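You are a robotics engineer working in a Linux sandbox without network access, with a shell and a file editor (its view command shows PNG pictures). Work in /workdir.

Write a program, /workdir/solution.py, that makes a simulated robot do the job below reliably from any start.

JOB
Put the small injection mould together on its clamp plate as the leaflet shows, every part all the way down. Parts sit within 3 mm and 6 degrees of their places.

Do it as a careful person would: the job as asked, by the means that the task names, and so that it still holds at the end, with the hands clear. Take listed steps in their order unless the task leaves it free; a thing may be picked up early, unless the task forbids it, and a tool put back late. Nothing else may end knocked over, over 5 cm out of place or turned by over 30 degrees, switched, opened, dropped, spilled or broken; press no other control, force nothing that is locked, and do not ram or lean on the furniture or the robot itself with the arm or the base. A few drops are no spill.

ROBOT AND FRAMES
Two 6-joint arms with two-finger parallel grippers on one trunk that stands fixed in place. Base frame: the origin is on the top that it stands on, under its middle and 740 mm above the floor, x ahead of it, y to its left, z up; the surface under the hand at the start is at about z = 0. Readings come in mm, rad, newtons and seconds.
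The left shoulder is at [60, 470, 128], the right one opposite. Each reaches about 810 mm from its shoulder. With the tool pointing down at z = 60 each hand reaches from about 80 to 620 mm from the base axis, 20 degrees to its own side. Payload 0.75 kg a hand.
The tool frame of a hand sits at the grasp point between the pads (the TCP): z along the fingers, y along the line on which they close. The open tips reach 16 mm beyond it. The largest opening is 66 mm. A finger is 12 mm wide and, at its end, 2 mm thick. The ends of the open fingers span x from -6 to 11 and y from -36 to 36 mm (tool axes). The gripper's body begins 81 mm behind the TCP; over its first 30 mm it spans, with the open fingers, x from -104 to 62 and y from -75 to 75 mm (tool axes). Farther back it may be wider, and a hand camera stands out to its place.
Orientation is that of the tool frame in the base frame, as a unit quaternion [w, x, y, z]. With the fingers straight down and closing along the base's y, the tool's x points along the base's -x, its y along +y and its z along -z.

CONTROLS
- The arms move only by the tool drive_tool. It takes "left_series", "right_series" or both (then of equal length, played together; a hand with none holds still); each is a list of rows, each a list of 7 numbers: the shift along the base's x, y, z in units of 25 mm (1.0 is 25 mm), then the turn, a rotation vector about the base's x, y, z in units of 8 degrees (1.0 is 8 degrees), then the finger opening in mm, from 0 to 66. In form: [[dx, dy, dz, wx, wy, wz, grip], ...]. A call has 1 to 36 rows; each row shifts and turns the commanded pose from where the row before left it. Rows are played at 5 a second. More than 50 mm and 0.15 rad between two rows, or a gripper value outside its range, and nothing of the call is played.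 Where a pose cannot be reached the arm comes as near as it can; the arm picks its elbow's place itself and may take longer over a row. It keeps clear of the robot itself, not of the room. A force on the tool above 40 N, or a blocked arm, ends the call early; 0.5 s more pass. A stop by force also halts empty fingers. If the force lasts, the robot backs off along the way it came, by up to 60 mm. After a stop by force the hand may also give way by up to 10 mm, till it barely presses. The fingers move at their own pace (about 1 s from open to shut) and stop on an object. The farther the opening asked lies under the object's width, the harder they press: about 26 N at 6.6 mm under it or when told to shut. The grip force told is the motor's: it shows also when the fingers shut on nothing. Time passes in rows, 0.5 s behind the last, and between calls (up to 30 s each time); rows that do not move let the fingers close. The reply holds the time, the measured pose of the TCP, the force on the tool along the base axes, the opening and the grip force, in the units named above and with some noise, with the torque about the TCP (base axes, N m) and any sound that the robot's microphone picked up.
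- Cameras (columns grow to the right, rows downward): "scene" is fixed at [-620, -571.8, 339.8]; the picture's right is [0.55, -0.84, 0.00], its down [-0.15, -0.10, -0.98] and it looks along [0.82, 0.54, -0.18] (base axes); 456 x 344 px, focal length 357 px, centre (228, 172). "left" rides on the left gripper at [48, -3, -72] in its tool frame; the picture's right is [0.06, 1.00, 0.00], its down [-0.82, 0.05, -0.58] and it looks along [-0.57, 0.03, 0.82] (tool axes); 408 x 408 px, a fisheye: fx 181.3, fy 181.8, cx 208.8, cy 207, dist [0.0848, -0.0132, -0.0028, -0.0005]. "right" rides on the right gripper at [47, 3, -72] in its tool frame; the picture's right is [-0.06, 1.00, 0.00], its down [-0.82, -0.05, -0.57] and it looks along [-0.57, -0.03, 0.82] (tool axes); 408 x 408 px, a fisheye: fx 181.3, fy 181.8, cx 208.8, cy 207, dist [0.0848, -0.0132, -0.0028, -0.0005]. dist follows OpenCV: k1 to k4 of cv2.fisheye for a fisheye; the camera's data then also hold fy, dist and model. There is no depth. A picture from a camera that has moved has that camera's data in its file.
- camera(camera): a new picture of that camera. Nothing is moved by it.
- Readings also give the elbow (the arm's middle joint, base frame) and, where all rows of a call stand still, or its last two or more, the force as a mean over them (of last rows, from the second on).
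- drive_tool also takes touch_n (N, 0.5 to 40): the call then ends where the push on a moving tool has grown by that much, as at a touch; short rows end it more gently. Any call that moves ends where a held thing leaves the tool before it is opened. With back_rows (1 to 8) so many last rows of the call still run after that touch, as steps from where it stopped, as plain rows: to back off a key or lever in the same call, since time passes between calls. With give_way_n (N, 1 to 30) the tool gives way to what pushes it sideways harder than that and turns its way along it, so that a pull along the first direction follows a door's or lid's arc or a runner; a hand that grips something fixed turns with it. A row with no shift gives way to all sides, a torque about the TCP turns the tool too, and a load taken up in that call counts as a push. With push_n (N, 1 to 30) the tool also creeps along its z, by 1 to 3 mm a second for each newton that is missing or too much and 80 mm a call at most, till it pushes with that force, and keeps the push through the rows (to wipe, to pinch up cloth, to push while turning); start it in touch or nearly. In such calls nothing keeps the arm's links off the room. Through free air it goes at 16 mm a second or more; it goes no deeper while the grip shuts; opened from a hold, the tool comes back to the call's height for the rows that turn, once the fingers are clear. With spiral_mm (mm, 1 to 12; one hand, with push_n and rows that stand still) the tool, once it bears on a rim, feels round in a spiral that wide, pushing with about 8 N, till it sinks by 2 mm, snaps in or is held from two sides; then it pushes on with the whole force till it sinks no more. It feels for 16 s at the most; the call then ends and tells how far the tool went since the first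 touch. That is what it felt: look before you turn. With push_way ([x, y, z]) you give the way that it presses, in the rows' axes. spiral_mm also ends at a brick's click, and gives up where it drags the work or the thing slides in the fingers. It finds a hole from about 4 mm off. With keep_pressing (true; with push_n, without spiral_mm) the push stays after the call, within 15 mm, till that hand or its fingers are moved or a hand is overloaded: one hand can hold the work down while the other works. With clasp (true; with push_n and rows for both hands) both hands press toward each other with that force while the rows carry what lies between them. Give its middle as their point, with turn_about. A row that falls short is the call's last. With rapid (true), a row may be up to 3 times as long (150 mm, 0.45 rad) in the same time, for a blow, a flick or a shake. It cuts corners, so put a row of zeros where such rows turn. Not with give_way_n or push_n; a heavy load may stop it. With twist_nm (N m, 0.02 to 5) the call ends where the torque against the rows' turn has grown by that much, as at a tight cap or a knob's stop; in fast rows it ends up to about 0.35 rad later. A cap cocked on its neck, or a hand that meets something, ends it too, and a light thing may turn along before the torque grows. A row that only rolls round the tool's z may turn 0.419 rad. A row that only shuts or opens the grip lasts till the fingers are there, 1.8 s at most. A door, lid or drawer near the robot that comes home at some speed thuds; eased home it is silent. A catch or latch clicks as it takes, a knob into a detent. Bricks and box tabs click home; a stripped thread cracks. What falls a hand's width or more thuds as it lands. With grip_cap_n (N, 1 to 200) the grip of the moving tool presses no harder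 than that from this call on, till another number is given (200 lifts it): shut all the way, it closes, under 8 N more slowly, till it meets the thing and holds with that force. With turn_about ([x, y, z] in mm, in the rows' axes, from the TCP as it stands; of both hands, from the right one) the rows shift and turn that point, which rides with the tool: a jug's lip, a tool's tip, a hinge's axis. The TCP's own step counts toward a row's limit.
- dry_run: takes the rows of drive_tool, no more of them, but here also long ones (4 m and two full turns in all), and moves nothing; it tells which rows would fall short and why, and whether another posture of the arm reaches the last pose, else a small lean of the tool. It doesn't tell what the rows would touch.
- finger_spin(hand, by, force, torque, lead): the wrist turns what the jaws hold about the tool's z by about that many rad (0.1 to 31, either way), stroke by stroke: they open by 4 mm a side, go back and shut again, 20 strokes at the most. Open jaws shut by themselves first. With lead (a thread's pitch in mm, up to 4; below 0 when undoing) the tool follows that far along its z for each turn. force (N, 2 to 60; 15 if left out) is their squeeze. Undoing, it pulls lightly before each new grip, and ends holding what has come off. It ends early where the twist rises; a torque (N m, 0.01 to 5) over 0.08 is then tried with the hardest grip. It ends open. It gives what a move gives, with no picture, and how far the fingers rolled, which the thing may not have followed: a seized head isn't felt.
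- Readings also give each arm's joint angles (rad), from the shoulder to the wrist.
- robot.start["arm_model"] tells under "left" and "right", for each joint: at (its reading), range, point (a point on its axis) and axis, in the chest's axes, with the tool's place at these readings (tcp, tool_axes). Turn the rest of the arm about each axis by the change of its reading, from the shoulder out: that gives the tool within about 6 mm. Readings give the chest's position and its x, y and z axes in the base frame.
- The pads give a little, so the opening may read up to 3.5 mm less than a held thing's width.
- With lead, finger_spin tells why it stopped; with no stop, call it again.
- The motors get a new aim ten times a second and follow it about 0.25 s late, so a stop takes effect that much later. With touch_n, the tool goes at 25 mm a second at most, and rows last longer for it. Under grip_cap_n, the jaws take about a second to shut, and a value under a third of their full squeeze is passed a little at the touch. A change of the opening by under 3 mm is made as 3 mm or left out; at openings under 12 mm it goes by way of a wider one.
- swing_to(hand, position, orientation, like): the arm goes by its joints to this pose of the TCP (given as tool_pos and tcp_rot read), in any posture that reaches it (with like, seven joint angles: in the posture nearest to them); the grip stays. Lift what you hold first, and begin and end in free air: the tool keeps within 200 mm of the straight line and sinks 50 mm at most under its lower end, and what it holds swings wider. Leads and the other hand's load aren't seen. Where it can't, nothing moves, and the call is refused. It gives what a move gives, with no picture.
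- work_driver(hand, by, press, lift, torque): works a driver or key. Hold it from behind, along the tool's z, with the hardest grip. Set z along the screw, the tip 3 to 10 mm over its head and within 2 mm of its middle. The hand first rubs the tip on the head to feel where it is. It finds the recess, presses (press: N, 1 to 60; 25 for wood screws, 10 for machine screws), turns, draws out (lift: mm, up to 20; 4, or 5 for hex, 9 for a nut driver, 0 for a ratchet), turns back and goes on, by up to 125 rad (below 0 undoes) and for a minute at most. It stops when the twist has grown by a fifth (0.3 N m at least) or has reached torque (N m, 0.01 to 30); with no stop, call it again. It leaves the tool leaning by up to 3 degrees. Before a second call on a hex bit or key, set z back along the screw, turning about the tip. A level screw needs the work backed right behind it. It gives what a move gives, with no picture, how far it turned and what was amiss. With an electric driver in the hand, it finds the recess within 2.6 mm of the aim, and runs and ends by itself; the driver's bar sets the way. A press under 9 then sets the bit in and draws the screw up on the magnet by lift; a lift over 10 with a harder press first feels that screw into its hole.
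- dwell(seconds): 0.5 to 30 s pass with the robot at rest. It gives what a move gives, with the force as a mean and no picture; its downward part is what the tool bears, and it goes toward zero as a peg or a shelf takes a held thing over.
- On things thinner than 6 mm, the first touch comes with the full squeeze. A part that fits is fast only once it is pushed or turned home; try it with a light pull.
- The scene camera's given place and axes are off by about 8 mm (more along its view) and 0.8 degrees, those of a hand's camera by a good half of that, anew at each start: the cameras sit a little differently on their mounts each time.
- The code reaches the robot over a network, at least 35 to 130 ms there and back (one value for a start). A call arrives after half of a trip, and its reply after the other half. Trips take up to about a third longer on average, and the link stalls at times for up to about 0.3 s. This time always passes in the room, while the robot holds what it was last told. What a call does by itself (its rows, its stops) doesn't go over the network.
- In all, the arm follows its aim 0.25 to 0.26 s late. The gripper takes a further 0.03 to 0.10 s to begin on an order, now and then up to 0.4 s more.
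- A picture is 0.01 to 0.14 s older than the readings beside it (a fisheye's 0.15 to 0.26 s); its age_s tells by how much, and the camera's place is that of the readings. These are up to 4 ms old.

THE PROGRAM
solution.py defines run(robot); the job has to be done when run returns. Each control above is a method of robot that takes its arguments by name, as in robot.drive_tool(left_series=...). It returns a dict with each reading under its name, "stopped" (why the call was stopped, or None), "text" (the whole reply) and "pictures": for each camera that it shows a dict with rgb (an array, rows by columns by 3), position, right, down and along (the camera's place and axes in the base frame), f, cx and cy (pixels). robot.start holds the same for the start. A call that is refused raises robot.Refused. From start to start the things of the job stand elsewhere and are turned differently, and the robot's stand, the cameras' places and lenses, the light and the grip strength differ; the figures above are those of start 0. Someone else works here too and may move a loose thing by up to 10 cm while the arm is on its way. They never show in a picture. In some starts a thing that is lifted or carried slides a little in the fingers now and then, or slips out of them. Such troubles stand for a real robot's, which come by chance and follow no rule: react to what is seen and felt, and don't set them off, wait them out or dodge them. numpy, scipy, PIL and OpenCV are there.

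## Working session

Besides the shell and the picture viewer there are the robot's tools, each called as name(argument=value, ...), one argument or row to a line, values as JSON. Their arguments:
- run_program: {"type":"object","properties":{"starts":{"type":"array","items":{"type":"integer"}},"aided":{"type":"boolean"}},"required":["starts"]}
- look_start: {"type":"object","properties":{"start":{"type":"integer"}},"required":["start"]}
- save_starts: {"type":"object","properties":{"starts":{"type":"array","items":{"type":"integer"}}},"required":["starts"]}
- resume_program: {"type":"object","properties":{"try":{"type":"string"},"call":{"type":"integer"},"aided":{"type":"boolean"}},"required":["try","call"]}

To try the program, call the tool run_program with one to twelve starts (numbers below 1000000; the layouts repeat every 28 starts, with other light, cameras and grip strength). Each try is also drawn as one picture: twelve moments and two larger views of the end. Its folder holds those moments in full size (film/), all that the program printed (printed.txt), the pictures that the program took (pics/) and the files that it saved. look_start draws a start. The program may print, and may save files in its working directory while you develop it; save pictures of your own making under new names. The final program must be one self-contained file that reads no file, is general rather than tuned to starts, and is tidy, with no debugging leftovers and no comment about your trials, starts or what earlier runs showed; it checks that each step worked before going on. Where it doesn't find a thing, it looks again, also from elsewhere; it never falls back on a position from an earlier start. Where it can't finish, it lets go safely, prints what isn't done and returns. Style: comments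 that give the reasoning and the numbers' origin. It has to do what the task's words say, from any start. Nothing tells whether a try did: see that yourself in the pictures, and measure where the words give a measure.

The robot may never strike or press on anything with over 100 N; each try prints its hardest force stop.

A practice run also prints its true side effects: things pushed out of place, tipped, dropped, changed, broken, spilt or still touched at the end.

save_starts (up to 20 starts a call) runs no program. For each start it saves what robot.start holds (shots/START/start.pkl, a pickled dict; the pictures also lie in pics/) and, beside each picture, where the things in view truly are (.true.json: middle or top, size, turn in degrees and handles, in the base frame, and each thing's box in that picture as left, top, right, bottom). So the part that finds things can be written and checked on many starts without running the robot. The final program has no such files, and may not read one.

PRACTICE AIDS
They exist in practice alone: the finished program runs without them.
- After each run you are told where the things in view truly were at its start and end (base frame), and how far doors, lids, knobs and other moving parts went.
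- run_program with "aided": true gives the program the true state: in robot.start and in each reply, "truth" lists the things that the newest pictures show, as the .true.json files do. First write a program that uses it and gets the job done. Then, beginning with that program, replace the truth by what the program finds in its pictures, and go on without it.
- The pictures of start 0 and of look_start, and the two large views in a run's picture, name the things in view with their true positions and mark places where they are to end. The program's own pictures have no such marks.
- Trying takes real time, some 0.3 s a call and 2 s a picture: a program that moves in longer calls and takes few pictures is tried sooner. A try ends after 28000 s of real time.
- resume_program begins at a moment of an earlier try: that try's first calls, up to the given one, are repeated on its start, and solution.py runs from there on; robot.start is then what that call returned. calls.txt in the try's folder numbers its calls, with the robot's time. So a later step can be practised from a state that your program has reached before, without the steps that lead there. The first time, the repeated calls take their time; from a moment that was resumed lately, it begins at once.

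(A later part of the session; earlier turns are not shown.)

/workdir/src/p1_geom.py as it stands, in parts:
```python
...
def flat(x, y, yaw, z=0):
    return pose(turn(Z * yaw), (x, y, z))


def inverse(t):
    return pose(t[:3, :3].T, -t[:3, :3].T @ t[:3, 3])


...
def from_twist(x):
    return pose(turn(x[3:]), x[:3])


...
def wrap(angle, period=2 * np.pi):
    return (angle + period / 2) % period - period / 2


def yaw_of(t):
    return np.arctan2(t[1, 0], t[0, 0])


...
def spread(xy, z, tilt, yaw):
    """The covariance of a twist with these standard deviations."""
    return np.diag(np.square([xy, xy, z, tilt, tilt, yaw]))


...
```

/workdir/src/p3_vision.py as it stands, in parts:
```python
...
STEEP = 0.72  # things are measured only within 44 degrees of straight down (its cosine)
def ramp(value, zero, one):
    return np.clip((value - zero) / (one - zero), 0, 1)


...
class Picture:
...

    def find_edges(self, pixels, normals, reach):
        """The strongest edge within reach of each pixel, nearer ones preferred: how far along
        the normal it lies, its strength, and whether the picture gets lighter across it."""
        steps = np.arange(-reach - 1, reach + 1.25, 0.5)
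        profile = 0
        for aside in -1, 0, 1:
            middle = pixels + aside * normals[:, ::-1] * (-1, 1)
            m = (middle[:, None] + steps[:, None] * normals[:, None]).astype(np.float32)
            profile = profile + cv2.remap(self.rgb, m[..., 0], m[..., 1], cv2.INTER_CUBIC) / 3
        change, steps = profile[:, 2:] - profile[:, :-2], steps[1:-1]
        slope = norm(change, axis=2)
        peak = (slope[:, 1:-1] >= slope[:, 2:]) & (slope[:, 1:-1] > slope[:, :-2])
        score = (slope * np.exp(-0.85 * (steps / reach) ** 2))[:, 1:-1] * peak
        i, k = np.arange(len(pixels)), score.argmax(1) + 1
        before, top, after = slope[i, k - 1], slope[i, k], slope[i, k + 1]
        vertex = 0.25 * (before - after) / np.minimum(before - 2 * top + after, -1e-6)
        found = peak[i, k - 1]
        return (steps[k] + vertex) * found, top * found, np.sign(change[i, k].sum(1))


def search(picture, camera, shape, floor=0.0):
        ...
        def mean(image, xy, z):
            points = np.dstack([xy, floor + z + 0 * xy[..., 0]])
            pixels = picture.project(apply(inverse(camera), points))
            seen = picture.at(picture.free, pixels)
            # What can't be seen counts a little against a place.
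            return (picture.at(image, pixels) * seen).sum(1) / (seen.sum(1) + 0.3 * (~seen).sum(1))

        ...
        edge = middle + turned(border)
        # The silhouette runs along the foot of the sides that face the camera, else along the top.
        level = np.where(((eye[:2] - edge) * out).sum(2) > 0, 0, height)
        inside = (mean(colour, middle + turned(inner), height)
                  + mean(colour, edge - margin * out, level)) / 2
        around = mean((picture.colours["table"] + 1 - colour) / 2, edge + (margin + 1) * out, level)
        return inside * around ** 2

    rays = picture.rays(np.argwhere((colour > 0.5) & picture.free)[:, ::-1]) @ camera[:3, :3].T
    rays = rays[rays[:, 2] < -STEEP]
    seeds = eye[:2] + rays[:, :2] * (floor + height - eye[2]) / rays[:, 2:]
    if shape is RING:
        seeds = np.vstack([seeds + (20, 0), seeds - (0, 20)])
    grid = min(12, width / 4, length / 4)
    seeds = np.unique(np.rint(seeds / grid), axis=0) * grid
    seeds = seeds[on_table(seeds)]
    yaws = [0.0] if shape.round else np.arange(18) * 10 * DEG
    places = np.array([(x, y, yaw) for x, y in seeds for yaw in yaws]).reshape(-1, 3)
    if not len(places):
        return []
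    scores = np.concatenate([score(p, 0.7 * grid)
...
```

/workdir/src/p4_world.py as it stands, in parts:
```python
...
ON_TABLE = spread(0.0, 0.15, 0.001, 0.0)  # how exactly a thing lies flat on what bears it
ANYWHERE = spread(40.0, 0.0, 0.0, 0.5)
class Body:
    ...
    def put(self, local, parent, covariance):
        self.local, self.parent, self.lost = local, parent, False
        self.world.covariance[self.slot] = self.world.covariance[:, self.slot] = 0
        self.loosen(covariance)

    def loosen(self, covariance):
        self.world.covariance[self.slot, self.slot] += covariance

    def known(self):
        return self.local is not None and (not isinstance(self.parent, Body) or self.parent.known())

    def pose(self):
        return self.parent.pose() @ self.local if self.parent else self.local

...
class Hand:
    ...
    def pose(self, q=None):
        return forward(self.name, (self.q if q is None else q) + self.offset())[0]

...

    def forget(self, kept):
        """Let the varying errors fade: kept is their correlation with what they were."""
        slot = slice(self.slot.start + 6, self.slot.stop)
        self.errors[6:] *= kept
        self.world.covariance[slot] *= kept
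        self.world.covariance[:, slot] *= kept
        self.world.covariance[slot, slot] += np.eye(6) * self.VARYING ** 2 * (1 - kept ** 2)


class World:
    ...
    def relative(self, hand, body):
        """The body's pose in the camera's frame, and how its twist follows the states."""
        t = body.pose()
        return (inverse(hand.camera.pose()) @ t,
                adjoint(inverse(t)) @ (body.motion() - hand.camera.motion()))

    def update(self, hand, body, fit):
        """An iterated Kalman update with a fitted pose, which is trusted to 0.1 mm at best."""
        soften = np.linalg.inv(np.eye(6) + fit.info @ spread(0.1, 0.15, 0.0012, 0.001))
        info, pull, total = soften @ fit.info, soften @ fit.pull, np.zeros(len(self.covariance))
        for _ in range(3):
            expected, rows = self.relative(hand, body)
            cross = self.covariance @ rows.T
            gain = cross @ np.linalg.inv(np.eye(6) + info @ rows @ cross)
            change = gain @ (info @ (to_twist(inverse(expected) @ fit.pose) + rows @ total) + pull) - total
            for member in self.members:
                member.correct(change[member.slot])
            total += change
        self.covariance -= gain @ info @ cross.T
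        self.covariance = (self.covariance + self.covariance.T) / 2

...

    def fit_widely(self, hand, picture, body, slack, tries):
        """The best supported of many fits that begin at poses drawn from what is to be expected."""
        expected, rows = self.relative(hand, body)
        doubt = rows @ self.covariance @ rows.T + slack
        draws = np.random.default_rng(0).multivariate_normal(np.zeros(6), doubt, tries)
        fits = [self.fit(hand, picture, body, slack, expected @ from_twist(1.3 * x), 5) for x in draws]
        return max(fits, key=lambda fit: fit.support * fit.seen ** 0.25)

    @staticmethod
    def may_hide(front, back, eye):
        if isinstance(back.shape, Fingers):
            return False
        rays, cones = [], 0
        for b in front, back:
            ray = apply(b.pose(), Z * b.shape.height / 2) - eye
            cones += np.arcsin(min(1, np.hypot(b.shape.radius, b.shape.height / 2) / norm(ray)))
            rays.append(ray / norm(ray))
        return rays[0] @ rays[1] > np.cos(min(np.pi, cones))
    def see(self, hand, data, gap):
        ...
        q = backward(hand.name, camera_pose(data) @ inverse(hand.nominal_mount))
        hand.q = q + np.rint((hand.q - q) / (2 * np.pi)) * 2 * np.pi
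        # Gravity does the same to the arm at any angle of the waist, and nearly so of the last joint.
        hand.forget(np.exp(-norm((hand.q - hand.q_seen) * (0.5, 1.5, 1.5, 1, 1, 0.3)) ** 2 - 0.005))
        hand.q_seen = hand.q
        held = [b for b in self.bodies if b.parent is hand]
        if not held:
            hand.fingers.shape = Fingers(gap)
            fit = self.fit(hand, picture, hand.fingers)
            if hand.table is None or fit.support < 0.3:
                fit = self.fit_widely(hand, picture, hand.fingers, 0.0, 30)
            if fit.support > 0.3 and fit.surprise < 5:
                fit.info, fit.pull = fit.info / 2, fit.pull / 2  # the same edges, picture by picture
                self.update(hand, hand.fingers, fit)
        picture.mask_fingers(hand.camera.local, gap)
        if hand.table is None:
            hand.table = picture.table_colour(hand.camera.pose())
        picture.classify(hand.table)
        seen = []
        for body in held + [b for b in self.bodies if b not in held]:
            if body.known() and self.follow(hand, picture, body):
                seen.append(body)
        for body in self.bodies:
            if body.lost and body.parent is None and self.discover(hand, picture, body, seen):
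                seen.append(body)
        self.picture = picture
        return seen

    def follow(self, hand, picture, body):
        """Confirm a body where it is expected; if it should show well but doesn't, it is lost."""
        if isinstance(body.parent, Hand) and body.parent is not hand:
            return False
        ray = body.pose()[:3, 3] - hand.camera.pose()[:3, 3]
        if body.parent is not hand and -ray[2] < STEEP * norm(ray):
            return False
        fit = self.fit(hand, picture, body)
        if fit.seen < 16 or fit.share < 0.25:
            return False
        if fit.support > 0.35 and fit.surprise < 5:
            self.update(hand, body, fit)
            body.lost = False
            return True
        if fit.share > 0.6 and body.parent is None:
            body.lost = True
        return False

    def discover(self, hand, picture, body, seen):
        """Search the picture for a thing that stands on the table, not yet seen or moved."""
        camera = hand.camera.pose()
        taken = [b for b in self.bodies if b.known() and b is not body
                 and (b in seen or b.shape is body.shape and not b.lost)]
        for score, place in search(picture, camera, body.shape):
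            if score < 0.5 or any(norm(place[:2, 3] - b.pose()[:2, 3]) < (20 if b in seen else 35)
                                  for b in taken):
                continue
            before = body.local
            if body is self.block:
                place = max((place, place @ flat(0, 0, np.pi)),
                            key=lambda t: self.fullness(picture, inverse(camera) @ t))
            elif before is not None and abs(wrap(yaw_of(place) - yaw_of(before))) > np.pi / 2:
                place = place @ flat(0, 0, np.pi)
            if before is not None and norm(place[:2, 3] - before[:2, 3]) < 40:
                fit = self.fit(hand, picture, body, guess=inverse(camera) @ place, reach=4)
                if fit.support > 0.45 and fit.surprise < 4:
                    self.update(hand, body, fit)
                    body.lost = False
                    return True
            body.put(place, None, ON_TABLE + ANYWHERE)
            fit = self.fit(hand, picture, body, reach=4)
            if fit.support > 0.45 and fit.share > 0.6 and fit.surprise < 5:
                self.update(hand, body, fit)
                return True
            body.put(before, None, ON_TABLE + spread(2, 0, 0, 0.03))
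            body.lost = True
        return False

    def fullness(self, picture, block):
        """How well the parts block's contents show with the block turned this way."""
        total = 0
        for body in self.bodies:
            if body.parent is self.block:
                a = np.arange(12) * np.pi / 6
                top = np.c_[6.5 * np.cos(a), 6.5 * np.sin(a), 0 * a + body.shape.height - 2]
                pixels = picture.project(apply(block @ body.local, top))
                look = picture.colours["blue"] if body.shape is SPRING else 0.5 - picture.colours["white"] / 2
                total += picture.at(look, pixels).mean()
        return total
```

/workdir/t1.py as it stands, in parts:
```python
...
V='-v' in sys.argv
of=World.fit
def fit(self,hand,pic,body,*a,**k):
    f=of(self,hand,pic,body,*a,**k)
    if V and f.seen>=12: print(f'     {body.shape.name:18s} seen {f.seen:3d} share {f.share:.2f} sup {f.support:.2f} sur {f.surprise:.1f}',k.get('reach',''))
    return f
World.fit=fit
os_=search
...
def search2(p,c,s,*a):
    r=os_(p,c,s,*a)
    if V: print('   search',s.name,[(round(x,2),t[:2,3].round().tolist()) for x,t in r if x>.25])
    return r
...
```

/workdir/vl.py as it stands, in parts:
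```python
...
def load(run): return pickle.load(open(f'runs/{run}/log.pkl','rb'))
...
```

View /workdir/v/a.png

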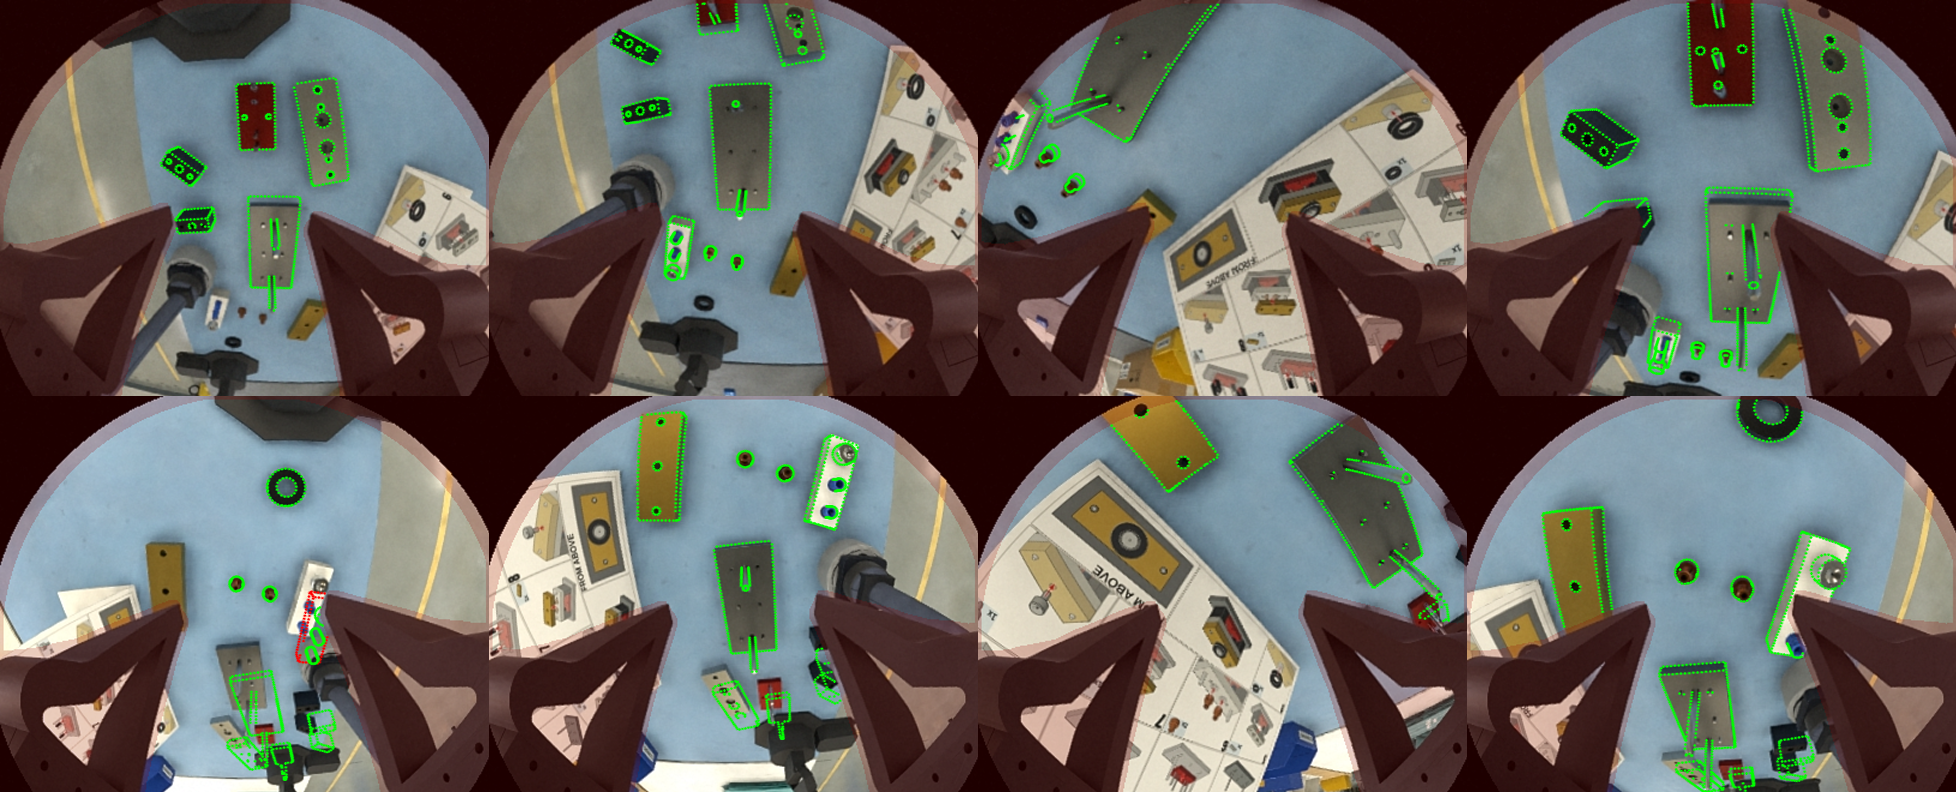

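```bash
cd /workdir && cat lay.py; python3 - <<'E'
import json,glob,pickle
for s in (0,1,2,3,5):
    for t in json.load(open(glob.glob(f'shots/{s}/pics/*scene*.true.json')[0])) if isinstance(json.load(open(glob.glob(f'shots/{s}/pics/*scene*.true.json')[0])),list) else json.load(open(glob.glob(f'shots/{s}/pics/*scene*.true.json')[0]))['things']:
        if s==0 or 'leaf' in t['name']: print(s,{k:v for k,v in t.items() if k!='box'})
E
python3 -c "
import pickle
LG=pickle.load(open('/workdir/runs/009_start29/log.pkl','rb'))
print({k:v for k,v in LG[3]['r'].items() if k not in('truth','pictures')})
for e in LG:
  if e['kind']=='pic':
    print([(t['centre'],t['yaw']) for t in e['r']['truth'] if 'clamp' in t['name']]); d=e['r']['pictures'][e['h']]
print({k:v for k,v in d.items() if k!='rgb'})
"
```

```text
import pickle,json,numpy as np
def layout(s):
    T={}
    for c in ['scene','left','right']:
        for t in json.load(open(f'shots/{s}/pics/000_{c}.true.json'))['things']:
            T[(t['name'],tuple(t['centre']))]=t
    return list(T.values())
if __name__=='__main__':
    names=set()
    for s in range(28):
        L=layout(s)
        names|={t['name'] for t in L}
        ab={'mould clamp plate':'CL','ejector pin plate':'ej','spacer block':'sp','core plate':'co','cavity plate':'ca','core insert':'in','locating ring':'ri','sprue bush':'bu','return spring':'s'}
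        out=[]
        for n,a in ab.items():
            for t in L:
                if t['name']==n: out.append(f"{a}({t['centre'][0]:.0f},{t['centre'][1]:.0f}"+(f",{t['yaw']:.0f})" if a in('CL','ej','sp','co','ca','bu') else ')'))
        lf=[t for t in L if 'leaf' in t['name'] or 'sheet' in t['name'] or 'card' in t['name']]
        print(s,' '.join(out),[(t['centre'],t['yaw']) for t in lf])
    print(names)
0 {'name': 'mould clamp plate', 'centre': [165.0, 9.0, 54.0], 'size': [190.0, 84.0, 107.0], 'yaw': -65.0, 'tilt': 0, 'foot_top_z': [0.0, 107.0]}
0 {'name': 'spacer block', 'centre': [17.0, 121.0, 22.0], 'size': [24.0, 56.0, 44.0], 'yaw': -119.0, 'tilt': 0, 'foot_top_z': [0.0, 44.0]}
0 {'name': 'spacer block', 'centre': [-10.0, 189.0, 22.0], 'size': [24.0, 56.0, 44.0], 'yaw': -80.0, 'tilt': 0, 'foot_top_z': [0.0, 44.0]}
0 {'name': 'ejector pin plate', 'centre': [127.0, 265.0, 39.0], 'size': [94.0, 52.0, 78.0], 'yaw': -79.0, 'tilt': 0, 'foot_top_z': [0.0, 78.0]}
0 {'name': 'return spring', 'centre': [0.0, -107.0, 31.0], 'size': [16.0, 16.0, 30.0], 'yaw': -108.0, 'tilt': 0, 'foot_top_z': [16.0, 46.0]}
0 {'name': 'return spring', 'centre': [-12.0, -144.0, 31.0], 'size': [16.0, 16.0, 30.0], 'yaw': -108.0, 'tilt': 0, 'foot_top_z': [16.0, 46.0]}
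0 {'name': 'core plate', 'centre': [243.0, 302.0, 10.0], 'size': [150.0, 56.0, 20.0], 'yaw': -82.0, 'tilt': 0, 'foot_top_z': [0.0, 20.0]}
0 {'name': 'core insert', 'centre': [55.0, -112.0, 12.0], 'size': [21.0, 21.0, 24.0], 'yaw': -83.0, 'tilt': 0, 'foot_top_z': [0.0, 24.0]}
0 {'name': 'core insert', 'centre': [68.0, -197.0, 12.0], 'size': [21.0, 21.0, 24.0], 'yaw': -72.0, 'tilt': 0, 'foot_top_z': [0.0, 24.0]}
0 {'name': 'cavity plate', 'centre': [225.0, -198.0, 11.0], 'size': [150.0, 56.0, 22.0], 'yaw': -102.0, 'tilt': 0, 'foot_top_z': [0.0, 22.0]}
0 {'name': 'sprue bush', 'centre': [-24.0, -184.0, 30.0], 'size': [26.0, 26.0, 36.0], 'yaw': -108.0, 'tilt': 0, 'foot_top_z': [12.0, 48.0]}
0 {'name': 'locating ring', 'centre': [93.0, -272.0, 6.0], 'size': [52.0, 52.0, 11.0], 'yaw': -63.0, 'tilt': 0, 'foot_top_z': [0.0, 11.0]}
0 {'name': 'sensor cover', 'centre': [559.0, 511.0, 25.0], 'size': [39.0, 56.0, 41.0], 'yaw': -89.0, 'tilt': 0, 'foot_top_z': [4.0, 45.0]}
0 {'name': 'sensor cover', 'centre': [557.0, 571.0, 25.0], 'size': [39.0, 56.0, 41.0], 'yaw': -89.0, 'tilt': 0, 'foot_top_z': [4.0, 45.0]}
0 {'name': 'brass bush', 'centre': [554.0, -461.0, 15.0], 'size': [22.0, 22.0, 22.0], 'yaw': 0.0, 'tilt': 0, 'foot_top_z': [4.0, 26.0]}
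0 {'name': 'sensor cover', 'centre': [630.0, 511.0, 25.0], 'size': [39.0, 56.0, 41.0], 'yaw': -93.0, 'tilt': 0, 'foot_top_z': [4.0, 45.0]}
3 {'name': 'mould leaflet', 'centre': [456.0, 64.0, 133.0], 'size': [420.0, 193.0, 265.0], 'yaw': -85.0, 'tilt': 0, 'foot_top_z': [0.0, 265.0]}
{'stopped': None, 'text': "time_s: 4.7\nleft_tool_pos: [264.3, 439.5, 302.5]\nleft_tcp_rot: [-0.001, 0.085, 0.996, -0.001]\nleft_force: [4.7, 0.3, 3.1]\nleft_ft_torque: [0.01, -0.19, -0.01]\nleft_finger_gap: 66.0\nleft_grip_force: 0.0\nleft_joint angles: [0.147, -0.468, 0.0, 1.772, 0.002, 1.841, -0.024]\nleft_elbow: [-21.0, 482.0, 422.9]\nright_tool_pos: [263.7, -438.8, 300.6]\nright_tcp_rot: [0.0, -0.085, 0.996, 0.004]\nright_force: [4.4, 1.3, 3.5]\nright_ft_torque: [0.0, -0.19, 0.01]\nright_finger_gap: 66.0\nright_grip_force: 0.1\nright_joint angles: [0.145, -0.471, 0.0, 1.78, 0.009, 1.834, -0.026]\nright_elbow: [-22.1, -482.0, 421.9]\nleft joints allow a turn about the tool's z of: [2.967, -2.967]\nchest position: [-0.1, 0.1, 127.9]\nchest axes: [[1.0, 0.0, 0.0], [0.0, 1.0, 0.0], [0.0, 0.0, 1.0]]", 'time_s': 4.7, 'left_tool_pos': [264.3, 439.5, 302.5], 'left_tcp_rot': [-0.001, 0.085, 0.996, -0.001], 'left_force': [4.7, 0.3, 3.1], 'left_ft_torque': [0.01, -0.19, -0.01], 'left_finger_gap': 66.0, 'left_grip_force': 0.0, 'left_joint angles': [0.147, -0.468, 0.0, 1.772, 0.002, 1.841, -0.024], 'left_elbow': [-21.0, 482.0, 422.9], 'right_tool_pos': [263.7, -438.8, 300.6], 'right_tcp_rot': [0.0, -0.085, 0.996, 0.004], 'right_force': [4.4, 1.3, 3.5], 'right_ft_torque': [0.0, -0.19, 0.01], 'right_finger_gap': 66.0, 'right_grip_force': 0.1, 'right_joint angles': [0.145, -0.471, 0.0, 1.78, 0.009, 1.834, -0.026], 'right_elbow': [-22.1, -482.0, 421.9], "left joints allow a turn about the tool's z of": [2.967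, -2.967], 'chest position': [-0.1, 0.1, 127.9], 'chest axes': [[1.0, 0.0, 0.0], [0.0, 1.0, 0.0], [0.0, 0.0, 1.0]]}
[([145.0, -30.0, 54.0], 77.0)]
[([145.0, -30.0, 54.0], 77.0)]
[([145.0, -30.0, 54.0], 77.0)]
[([238.0, -14.0, 54.0], 79.0)]
[([238.0, -14.0, 54.0], 79.0)]
[([238.0, -14.0, 54.0], 79.0)]
[([238.0, -14.0, 54.0], 79.0)]
[([238.0, -14.0, 54.0], 79.0)]
{'position': array([ 127.5, -228.1,  209.9]), 'right': array([-0.9978,  0.0661,  0.0112]), 'down': array([0.061 , 0.8251, 0.5617]), 'along': array([ 0.0279,  0.5611, -0.8273]), 'f': 181.3, 'cx': 208.8, 'cy': 207.0, 'fy': 181.8, 'dist': array([ 0.0848, -0.0132, -0.0028, -0.0005]), 'model': 'fisheye', 'age_s': 0.226}
```

```bash
cd /workdir && python3 - <<'E'
s=open('src/p4_world.py').read()
a=s.index("    def fit_widely(");b=s.index("    @staticmethod\n    def may_hide")
s=s[:a]+'''    def fit_widely(self, hand, picture, body, tries, slack=0.0, guess=None):
        """The best supported of many fits that begin at poses drawn from what is to be expected.
        A guess from the colour search fixes the bearing and the yaw, but not distance and tilt."""
        expected, rows = self.relative(hand, body)
        doubt = rows @ self.covariance @ rows.T + slack
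        if guess is None:
            best, guess = self.fit(hand, picture, body, slack), expected
        else:
            best, ray = self.fit(hand, picture, body, slack, guess, 4), inverse(guess)[:3, 3]
            info = np.diag([0, 0, 0, 0, 0, 1 / 0.02 ** 2])
            info[:3, :3] = (np.eye(3) - np.outer(ray, ray) / (ray @ ray)) / 1.5 ** 2
            doubt = np.linalg.solve(np.eye(6) + doubt @ info, doubt)
        if best.seen < 12 and not np.any(slack):
            return best
        for x in np.random.default_rng(0).multivariate_normal(np.zeros(6), doubt, tries, "ignore"):
            if best.support > 0.92:
                break
            fit = self.fit(hand, picture, body, slack, guess @ from_twist(1.3 * x), 4)
            best = max(best, fit, key=lambda f: f.support * f.seen ** 0.25)
        return best

'''+s[b:]
s=s.replace('''            fit = self.fit(hand, picture, hand.fingers)
            if hand.table is None or fit.support < 0.3:
                fit = self.fit_widely(hand, picture, hand.fingers, 0.0, 30)
''','''            fit = self.fit_widely(hand, picture, hand.fingers, 30 if hand.table is None else 2)
''')
s=s.replace('''        fit = self.fit(hand, picture, body)
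        if fit.seen < 16''','''        fit = self.fit_widely(hand, picture, body, 8)
        if fit.seen < 16''')
s=s.replace('''        """An iterated Kalman update with a fitted pose, which is trusted to 0.1 mm at best."""
        soften = np.linalg.inv(np.eye(6) + fit.info @ spread(0.1, 0.15, 0.0012, 0.001))
''','''        """An iterated Kalman update with a fitted pose. That is trusted to 0.1 mm at best, and
        less where edges are missing, since the rest may then be the wrong ones."""
        floor = spread(0.1, 0.15, 0.0012, 0.001) * (1 + 8 * ramp(fit.support, 0.9, 0.4)) ** 2
        soften = np.linalg.inv(np.eye(6) + fit.info @ floor)
''')
a=s.index("            before = body.local\n");b=s.index("    def fullness")
s=s[:a]+'''            before, other_way = body.local, place @ flat(0, 0, np.pi)
            if before is not None and abs(wrap(yaw_of(place) - yaw_of(before))) > np.pi / 2:
                place = other_way
            elif before is None and body is self.block:
                this, that = (self.fullness(picture, inverse(camera) @ t) for t in (place, other_way))
                if abs(this - that) < 0.5:
                    continue
                place = place if this > that else other_way
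            guess = inverse(camera) @ place
            if before is not None and norm(place[:2, 3] - before[:2, 3]) < 50:
                fit = self.fit_widely(hand, picture, body, 16, guess=guess)
                if fit.support > 0.55 and fit.surprise < 4.5:
                    self.update(hand, body, fit)
                    body.lost = False
                    return True
            body.put(place, None, ON_TABLE + ANYWHERE)
            fit = self.fit_widely(hand, picture, body, 16, guess=guess)
            if fit.support > 0.85 and fit.surprise > 4.5 and body.shape.radius > 50:
                # A plate that fits this well does lie flat: it is the hand that was misjudged.
                hand.doubt()
                fit = self.fit(hand, picture, body, guess=fit.pose, reach=2.5)
            if fit.support > 0.55 and fit.share > 0.6 and fit.surprise < 4.5:
                self.update(hand, body, fit)
                return True
            body.put(before, None, ON_TABLE + spread(2, 0, 0, 0.03))
            body.lost = True
        return False

'''+s[b:]
s=s.replace('''    def forget(self, kept):''','''    def doubt(self):
        slot = slice(self.slot.start, self.slot.start + 6)
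        self.world.covariance[slot, slot] += np.diag(self.FIXED / 2) ** 2

    def forget(self, kept):''')
s=s.replace("if fit.support > 0.35 and fit.surprise < 5:\n            self.update(hand, body, fit)\n            body.lost","if fit.support > 0.5 and fit.surprise < 4.5:\n            self.update(hand, body, fit)\n            body.lost")
open('src/p4_world.py','w').write(s)
E
time python3 t2.py 009_start{28,29,30,31,33,36,37,39} | head -8
```

```text
009_start28 clamp  -2,1,-0; parts  -3,-1,0; core p -4,1,0; cavity -2,0,-0; ejecto -3,1,1; locati -2,-0; spacer -3,1,0; spacer -3,1,0; core i -3,1; core i -2,0; return -3,-1; return -2,0; sprue  -3,0 [-0.06 -0.1  -0.04  1.43  0.82 -1.46] [ 0.08 -0.28 -0.74  0.15  0.81 -1.01]
009_start29 clamp  5,1,-0; parts  6,2,0; core p 5,1,0; cavity 6,2,-1; ejecto 5,1,-0; locati 6,3; spacer 4,1,1; spacer! 5,1,0; core i 6,2; core i 5,2; return 6,2; return 5,2; sprue  6,2 [ 0.2   0.04 -0.36  0.5  -1.01 -0.45] [-0.59 -0.33 -0.    2.45 -1.31  1.44]
009_start30 clamp  1,-1,-1; parts  4,-2,-0; core p -2,0,-1; cavity 4,1,-1; ejecto -4,-2,-1; locati 5,-0; spacer -1,-2,-1; spacer -2,-3,-0; core i 4,-0; core i 2,1; return 3,-2; return 3,-2; sprue  5,-1 [-0.3  -0.15 -0.46 -0.52 -1.26 -0.68] [-1.43 -0.32  0.05  1.92  2.35 -1.36]
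009_start31 clamp  5,-17,-1; parts  -5,-32,-2; core p -1,-36,0; cavity 4,-20,-1; ejecto 6,14,2; locati -5,-36; spacer 4,9,3; spacer! 10,6,3; core i -3,-37; core i 3,-17; return 4,5; return -4,-32; sprue  -6,-33 [ 3.82 -2.12  1.03 -1.89  2.15 -1.22] [-2.51 -3.79  2.3   4.69 -0.14 -0.79]
009_start33 clamp  3,-1,1; parts  5,-3,1; core p 1,1,1; cavity 6,-1,1; ejecto -0,-1,1; locati 7,-4; spacer 1,-3,1; spacer 2,-2,0; core i 5,-2; core i 6,-2; return 4,-2; return 4,-2; sprue  5,-3 [ 1.39 -0.49 -0.16 -2.91  0.49  2.62] [ 0.61 -0.09 -0.34 -0.45 -1.9  -0.35]
009_start36 clamp  4,-0,0; parts  ??; core p 5,1,-1; cavity 4,-1,-1; ejecto 4,3,0; locati 3,-1; spacer 4,1,-0; spacer 2,2,-1; core i 4,-0; core i 3,-0; return ??; return ??; sprue  ?? [ 0.61 -0.59 -0.18 -2.21 -1.46  3.77] [-0.73  0.12 -0.5   0.7   0.85  0.49]
009_start37 clamp  8,-5,-1; parts  6,-5,-0; core p 12,-5,-1; cavity 6,-6,-1; ejecto 11,-3,-1; locati 5,-6; spacer 11,-2,-0; spacer 9,-3,-0; core i 7,-5; core i 6,-6; return 6,-5; return 6,-5; sprue  5,-5 [ 0.69 -0.55  0.05 -4.7  -4.41 -3.09] [-0.3   0.16 -0.33 -2.33  0.31  2.81]
009_start39 clamp  3,3,-0; parts  1,4,0; core p 2,1,0; cavity 0,4,0; ejecto 2,2,-0; locati 1,6; spacer 2,3,0; spacer 4,3,-0; core i 1,5; core i 0,4; return 2,3; return 2,3; sprue  1,4 [ 1.31 -0.26 -0.53 -0.18  2.35  0.53] [-0.72 -1.35 -1.15  2.37  0.13 -1.19]
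real	0m46.061s
user	0m45.783s
sys	0m0.342s
```

```bash
cd /workdir && python3 - <<'E'
s=open('t1.py').read()
s=s.replace("of=World.fit","of=World.fit_widely").replace("World.fit=fit","World.fit_widely=fit").replace("k.get('reach','')","'G' if 'guess' in k else ''").replace("round(x,2)","round(float(x),2)").replace("if x>.25","if x>.45")
open('t1.py','w').write(s)
E
rm -f v/a.png; python3 t1.py 009_start31 -v | grep -v "fingers\|\[\]" | cut -c1-190; python3 t1.py 009_start36 -v | grep "parts\|^[lr]" | cut -c1-150;python3 t1.py 009_start31 >/dev/null
```

```text
   search clamp plate [(0.81, [135.0, -8.0])]
     clamp plate        seen 179 share 1.00 sup 0.80 sur 1.2 G
   search core plate [(0.7, [259.0, 126.0])]
     core plate         seen 123 share 0.86 sup 0.84 sur 1.2 G
   search ejector pin plate [(0.68, [141.0, 218.0])]
     ejector pin plate  seen 118 share 1.00 sup 0.97 sur 1.8 G
   search spacer block [(0.83, [32.0, 254.0]), (0.47, [-4.0, 144.0])]
     spacer block       seen  90 share 1.00 sup 0.98 sur 0.6 G
   search spacer block [(0.83, [32.0, 254.0]), (0.46, [-3.0, 144.0])]
l0 1.4s ['clamp ', 'core p', 'ejecto', 'spacer'] [ 0.17 -0.5  -0.89 -1.89  2.4  -0.34  0.01 -0.03 -0.05 -0.02  0.03 -0.  ] [ 1.37 -4.68  2.33  0.11  0.25 -0.17]
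     clamp plate        seen 220 share 1.00 sup 0.83 sur 2.0 
     core plate         seen 148 share 1.00 sup 0.91 sur 2.5 
     ejector pin plate  seen 118 share 1.00 sup 0.92 sur 2.5 
     spacer block       seen  47 share 0.65 sup 0.54 sur 0.8 
   search spacer block [(0.84, [-9.0, 129.0]), (0.64, [28.0, 252.0])]
     spacer block       seen  91 share 1.00 sup 0.89 sur 0.6 G
   search core insert [(0.51, [89.0, -152.0]), (0.48, [143.0, -141.0]), (0.46, [91.0, -145.0])]
     core insert        seen  44 share 1.00 sup 0.99 sur 0.4 G
   search core insert [(0.59, [141.0, -144.0]), (0.55, [89.0, -151.0]), (0.47, [91.0, -145.0])]
     core insert        seen  45 share 1.00 sup 0.75 sur 0.4 G
l1 1.1s ['clamp ', 'core p', 'ejecto', 'spacer', 'spacer', 'core i', 'core i'] [ 0.16 -0.7  -0.91 -2.32  2.59 -1.97  0.03  0.09 -0.08 -0.09 -0.1  -0.08] [ 1.54 -4.94  2.98  0.25  0.23 -0.22]
     clamp plate        seen 182 share 0.76 sup 0.90 sur 2.5 
     core plate         seen 159 share 0.79 sup 0.97 sur 2.2 
l2 0.4s ['clamp ', 'core p'] [ 0.06 -0.67 -0.61 -2.11  2.18 -1.71 -0.17  0.16  0.1  -0.06  0.01  0.05] [ 1.62 -4.86  3.    0.35  0.19 -0.27]
     core plate         seen 133 share 0.63 sup 0.85 sur 0.7 
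     ejector pin plate  seen 169 share 1.00 sup 0.91 sur 2.3 
     spacer block       seen 135 share 1.00 sup 0.56 sur 1.4 
     spacer block       seen  55 share 0.48 sup 0.60 sur 0.4 
   search locating ring [(0.51, [29.0, 255.0])]
l3 0.5s ['core p', 'ejecto', 'spacer', 'spacer'] [ 0.1  -0.74 -0.53 -2.11  2.11 -1.61 -0.17 -0.05  0.03 -0.03  0.04  0.14] [ 1.56 -4.89  3.05  0.33  0.21 -0.3 ]
     clamp plate        seen 171 share 1.00 sup 0.23 sur 3.9 
     core insert        seen  39 share 1.00 sup 0.23 sur 2.9 
     core insert        seen  37 share 1.00 sup 0.59 sur 3.0 
   search clamp plate [(0.52, [98.0, -60.0])]
     clamp plate        seen 164 share 0.91 sup 0.71 sur 4.4 G
   search parts block [(0.55, [9.0, -327.0]), (0.52, [13.0, -301.0])]
     parts block        seen  72 share 0.98 sup 0.93 sur 3.9 G
   search cavity plate [(0.73, [241.0, -285.0])]
     cavity plate       seen 129 share 1.00 sup 0.94 sur 1.5 G
   search locating ring [(1.0, [137.0, -364.0])]
     locating ring      seen  61 share 1.00 sup 0.99 sur 1.2 G
   search core insert [(0.54, [88.0, -197.0]), (0.53, [138.0, -190.0])]
     core insert        seen  37 share 1.00 sup 0.99 sur 0.4 G
r0 1.5s ['core i', 'clamp ', 'parts ', 'cavity', 'locati', 'core i'] [-0.82 -3.4   1.28  5.09  5.09  0.13 -0.04 -0.19  0.07  0.07  0.07  0.  ] [ 0.32  1.24  2.99  0.1   0.23 -0.36]
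     clamp plate        seen 160 share 0.95 sup 0.90 sur 4.2 
     parts block        seen  56 share 0.60 sup 0.51 sur 3.9 
     core plate         seen 126 share 0.97 sup 0.22 sur 1.5 
     cavity plate       seen  78 share 0.61 sup 0.65 sur 1.2 
     spacer block       seen  34 share 0.61 sup 0.11 sur 3.0 
     core insert        seen  39 share 1.00 sup 0.99 sur 5.4 
     return spring      seen  36 share 0.71 sup 0.75 sur 3.3 
     return spring      seen  15 share 0.29 sup 0.37 sur 2.3 
   search core plate [(0.77, [255.0, 95.0])]
     core plate         seen 111 share 0.87 sup 0.94 sur 2.7 G
   search spacer block [(0.47, [17.0, 72.0])]
   search core insert [(0.75, [152.0, -181.0]), (0.65, [97.0, -188.0])]
     core insert        seen  32 share 1.00 sup 0.99 sur 0.2 G
r1 1.1s ['clamp ', 'parts ', 'cavity', 'return', 'core p', 'core i'] [-1.64 -3.12  1.43  4.48  3.53  0.18  0.25  0.09  0.15 -0.18 -0.11 -0.28] [ 0.27  1.23  2.92  0.08  0.26 -0.38]
     clamp plate        seen 161 share 0.75 sup 0.57 sur 4.8 
     core plate         seen  83 share 0.54 sup 0.72 sur 5.2 
     cavity plate       seen  38 share 0.26 sup 0.56 sur 2.3 
     core insert        seen  37 share 1.00 sup 0.34 sur 2.3 
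   search clamp plate [(0.57, [116.0, -37.0])]
     clamp plate        seen 180 share 0.70 sup 0.78 sur 7.6 G
     clamp plate        seen 171 share 0.75 sup 0.79 sur 2.6 G
r2 1.5s ['cavity', 'clamp '] [-1.78 -2.72  1.29  4.28  3.62 -1.02  0.13  0.22  0.19 -0.19 -0.02 -0.25] [ 0.22  1.19  3.02  0.06  0.28 -0.38]
     clamp plate        seen 232 share 1.00 sup 0.92 sur 8.7 
     parts block        seen 127 share 0.86 sup 0.86 sur 4.1 
     cavity plate       seen 152 share 0.82 sup 0.95 sur 4.9 
     locating ring      seen  52 share 0.64 sup 0.91 sur 3.5 
     core insert        seen  35 share 1.00 sup 0.99 sur 3.6 
     core insert        seen  43 share 1.00 sup 0.27 sur 0.7 
     return spring      seen  35 share 0.71 sup 0.75 sur 2.3 
     return spring      seen  34 share 0.70 sup 0.81 sur 1.6 
     sprue bush         seen  33 share 0.78 sup 0.61 sur 1.7 
   search clamp plate [(0.58, [135.0, -56.0])]
     clamp plate        seen 248 share 0.99 sup 0.69 sur 12.9 G
     clamp plate        seen 237 share 1.00 sup 0.90 sur 9.5 G
   search cavity plate [(0.57, [267.0, -262.0])]
     cavity plate       seen 152 share 0.82 sup 0.95 sur 5.9 G
     cavity plate       seen 152 share 0.82 sup 0.96 sur 1.7 G
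   search core insert [(0.81, [160.0, -159.0]), (0.79, [108.0, -165.0])]
     core insert        seen  36 share 1.00 sup 0.99 sur 0.4 G
r3 2.1s ['parts ', 'locati', 'core i', 'return', 'return', 'sprue ', 'clamp ', 'cavity', 'core i'] [-2.51 -3.79  2.3   4.69 -0.14 -0.79 -0.03  0.26  0.69  0.11 -0.33  0.02] [ 0.3   1.25  3.0
009_start31 clamp  5,-17,-1; parts  -5,-32,-2; core p -1,-36,0; cavity 4,-20,-1; ejecto 6,14,2; locati -5,-36; spacer 4,9,3; spacer! 10,6,3; core i -3,-37; core i 3,-17; return 4,5; return -
   search parts block []
l0 1.8s ['clamp ', 'core p', 'ejecto', 'spacer', 'spacer'] [ 0.22 -0.7  -0.53 -2.44 -1.6  -0.2   0.01 -0.04 -0.03 -0.03 -0.02 -0.  ] [3.62 2.58 1.69 0
   search parts block []
l1 0.8s ['clamp ', 'spacer', 'spacer', 'locati', 'core i'] [ 1.79 -0.51 -0.52 -2.55 -1.21  2.88  0.04  0.14 -0.1   0.08 -0.17  0.06] [3.66 2.6  2.11 0
   search parts block []
l2 0.4s ['clamp ', 'core i'] [ 1.81 -0.42 -0.52 -2.41 -1.24  3.44 -0.01  0.17  0.01  0.07 -0.07  0.06] [3.66 2.61 2.04 0.13 0.16 0.08]
   search parts block []
l3 0.8s ['clamp ', 'ejecto', 'spacer', 'spacer'] [ 2.13 -0.44 -0.39 -2.2  -1.5   3.52 -0.17 -0.03  0.05  0.   -0.01  0.02] [3.64 2.65 2.07 0.16 0.17 0
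   search parts block [(0.54, [14.0, -175.0])]
r0 0.4s ['locati', 'core i', 'core i'] [-0.19 -0.28 -0.41 -1.22  0.55 -0.31 -0.01 -0.02 -0.02 -0.02  0.01 -0.  ] [ 0.36  2.07 -1.18 -0.28 -0.11 -0.04]
   search parts block [(0.76, [3.0, -172.0])]
r1 0.6s ['clamp ', 'locati', 'spacer', 'core i', 'core i', 'cavity'] [-0.98  0.12 -0.74  0.67  0.99  0.01 -0.02  0.02 -0.05  0.11 -0.05  0.01] [ 0.31 
   search parts block []
r2 0.4s ['clamp '] [-0.8   0.32 -0.94  0.64  1.11  0.27 -0.04  0.07 -0.09 -0.02 -0.12 -0.  ] [ 0.38  1.96 -1.21 -0.39 -0.09 -0.01]
   search parts block [(0.56, [1.0, -177.0])]
r3 0.2s ['cavity', 'locati', 'core i', 'core i'] [-0.73  0.12 -0.5   0.7   0.85  0.49 -0.07  0.03  0.11 -0.04  0.01 -0.02] [ 0.39  1.95 -1.23 -0.41 -0
009_start36 clamp  4,-0,0; parts  ??; core p 5,1,-1; cavity 4,-1,-1; ejecto 4,3,0; locati 3,-1; spacer 4,1,-0; spacer 2,2,-1; core i 4,-0; core i 3,-0
```

View /workdir/v/a.png

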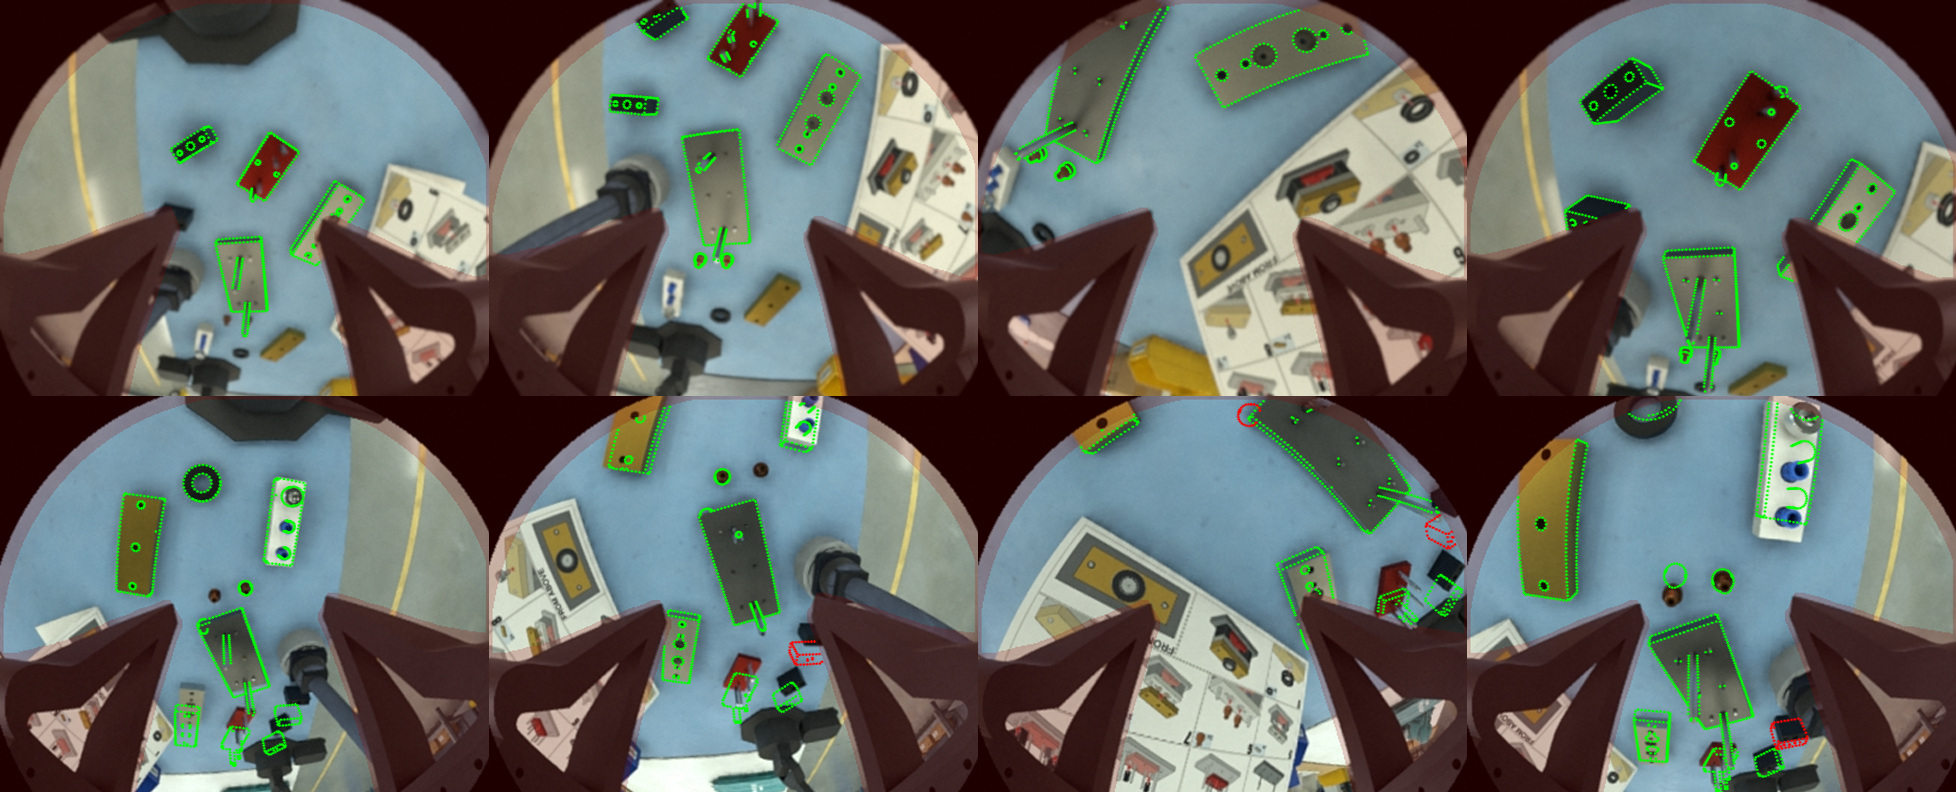

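```bash
cd /workdir && python3 - <<'E'
s=open('src/p4_world.py').read()
a=s.index("        seen = []\n        for body in held +");b=s.index("        self.picture = picture\n")
s=s[:a]+'''        seen = []
        # The big things come first: they settle where the camera is, so that small ones, which
        # have twins, are not mistaken for each other.
        for body in sorted(self.bodies, key=lambda b: (b not in held, -b.shape.radius)):
            if body.known() and self.doubt(hand, body) > 8 > body.shape.radius - 30:
                continue
            if (body.known() and self.follow(hand, picture, body)
                    or body.lost and body.parent is None and self.discover(hand, picture, body, seen)):
                seen.append(body)
'''+s[b:]
s=s.replace('''    def update(self, hand, body, fit):''','''    def doubt(self, hand, body):
        """By how many mm the body may be off its expected place in the camera's frame."""
        rows = self.relative(hand, body)[1][:2]
        return np.sqrt(np.trace(rows @ self.covariance @ rows.T))

    def update(self, hand, body, fit):''')
s=s.replace("hand.doubt()","hand.loosen()").replace("    def doubt(self):","    def loosen(self):")
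s=s.replace('''                this, that = (self.fullness(picture, inverse(camera) @ t) for t in (place, other_way))
                if abs(this - that) < 0.5:
                    continue
                place = place if this > that else other_way
''','''                springs = picture.patch("blue", inverse(place) @ camera, 38)[:, :2]
                springs = springs[(np.abs(springs) < (62, 16)).all(1)]
                if len(springs) < 10:
                    continue
                place = place if springs[:, 0].mean() < 0 else other_way
''')
s=s[:s.index("    def fullness")].rstrip()+"\n\n"
open('src/p4_world.py','w').write(s)
s=open('src/p3_vision.py').read()
s=s.replace('''    def find_edges(''','''    def patch(self, colour, camera, height):
        """The points at this height that show the colour, as far as they are seen from above."""
        pixels = np.argwhere((self.colours[colour] > 0.5) & self.free)[:, ::-1]
        rays = self.rays(pixels) @ camera[:3, :3].T
        rays = rays[rays[:, 2] < -STEEP]
        return camera[:3, 3] + rays * (height - camera[2, 3]) / rays[:, 2:]

    def find_edges(''')
a=s.index("    rays = picture.rays(np.argwhere((colour");b=s.index("    if shape is RING:\n        seeds")
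s=s[:a]+"    seeds = picture.patch(shape.colour, camera, floor + height)[:, :2]\n"+s[b:]
open('src/p3_vision.py','w').write(s)
E
time python3 t2.py 009_start{28,29,30,31,33,36,37,39} | head -8
```

```text
009_start28 clamp  -2,1,-0; parts  -2,-0,0; core p -4,1,0; cavity -2,0,-0; ejecto -3,1,1; locati -2,-0; spacer -3,1,0; spacer -3,1,0; core i -2,1; core i -2,1; return -2,-0; return -2,1; sprue  -3,1 [-0.04 -0.12 -0.03  1.45  0.83 -1.49] [ 0.04 -0.25 -0.77  0.17  0.79 -1.  ]
009_start29 clamp  6,1,-0; parts  6,2,0; core p 5,1,0; cavity 6,2,-1; ejecto 5,1,-0; locati 7,2; spacer 5,1,0; spacer! 5,1,0; core i 6,2; core i 5,2; return 7,2; return 6,2; sprue  7,2 [ 0.22  0.17 -0.54  0.54 -0.93 -0.38] [-0.65 -0.38  0.05  2.42 -1.31  1.44]
009_start30 clamp  1,-1,-1; parts  5,-2,-1; core p -2,1,-1; cavity 4,1,-1; ejecto -4,-2,-1; locati 6,0; spacer -1,-2,-1; spacer -2,-3,-1; core i 4,0; core i 3,1; return 3,-2; return 4,-2; sprue  6,-1 [-0.43 -0.04 -0.7  -0.35 -1.06 -0.77] [-1.43 -0.32  0.04  1.89  2.36 -1.33]
009_start31 clamp  -1,1,1; parts  2,-0,1; core p -3,4,1; cavity 4,2,1; ejecto -4,2,0; locati 4,1; spacer -4,1,1; spacer -3,-0,1; core i 1,0; core i 1,2; return 3,-1; return 3,-1; sprue  3,-1 [ 1.41 -0.91 -0.33 -2.08  2.11 -1.63] [-1.08 -0.13 -0.46  4.68 -0.53 -0.92]
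009_start33 clamp  3,1,1; parts  5,-1,1; core p 1,2,1; cavity 6,1,1; ejecto 1,1,1; locati 6,-1; spacer 1,-1,1; spacer 3,-0,0; core i 6,0; core i 6,-0; return 5,-0; return 5,-0; sprue  5,-1 [ 1.63 -0.74  0.1  -2.94  0.54  2.92] [ 0.49  0.12 -0.74 -0.31 -1.83 -0.34]
009_start36 clamp  4,-0,0; parts  2,-0,-0; core p 5,1,-1; cavity 3,-1,-1; ejecto 4,3,-0; locati 2,-1; spacer 4,2,-0; spacer 2,2,-1; core i 3,-0; core i 2,-0; return 2,0; return 2,-0; sprue  2,-1 [ 0.59 -0.64 -0.13 -2.2  -1.46  3.8 ] [-0.77  0.15 -0.55  0.79  0.92  0.54]
009_start37 clamp  8,-5,-1; parts  6,-5,-0; core p 12,-5,-1; cavity 6,-6,-1; ejecto 10,-3,-1; locati 4,-6; spacer 11,-2,-0; spacer 9,-3,-0; core i 6,-5; core i 5,-6; return 6,-5; return 5,-5; sprue  5,-5 [ 0.64 -0.56  0.05 -4.72 -4.41 -3.12] [-0.29  0.32 -0.54 -2.27  0.5   2.87]
009_start39 clamp  3,2,-0; parts  2,4,0; core p 3,-0,0; cavity 0,3,1; ejecto 3,1,-0; locati 1,5; spacer 3,2,0; spacer 4,2,-0; core i 1,4; core i 0,3; return 2,4; return 2,4; sprue  1,4 [ 1.23 -0.28 -0.54 -0.13  2.34  0.29] [-0.82 -1.47 -1.08  2.39  0.23 -1.31]
real	0m42.876s
user	0m42.753s
sys	0m0.314s
```

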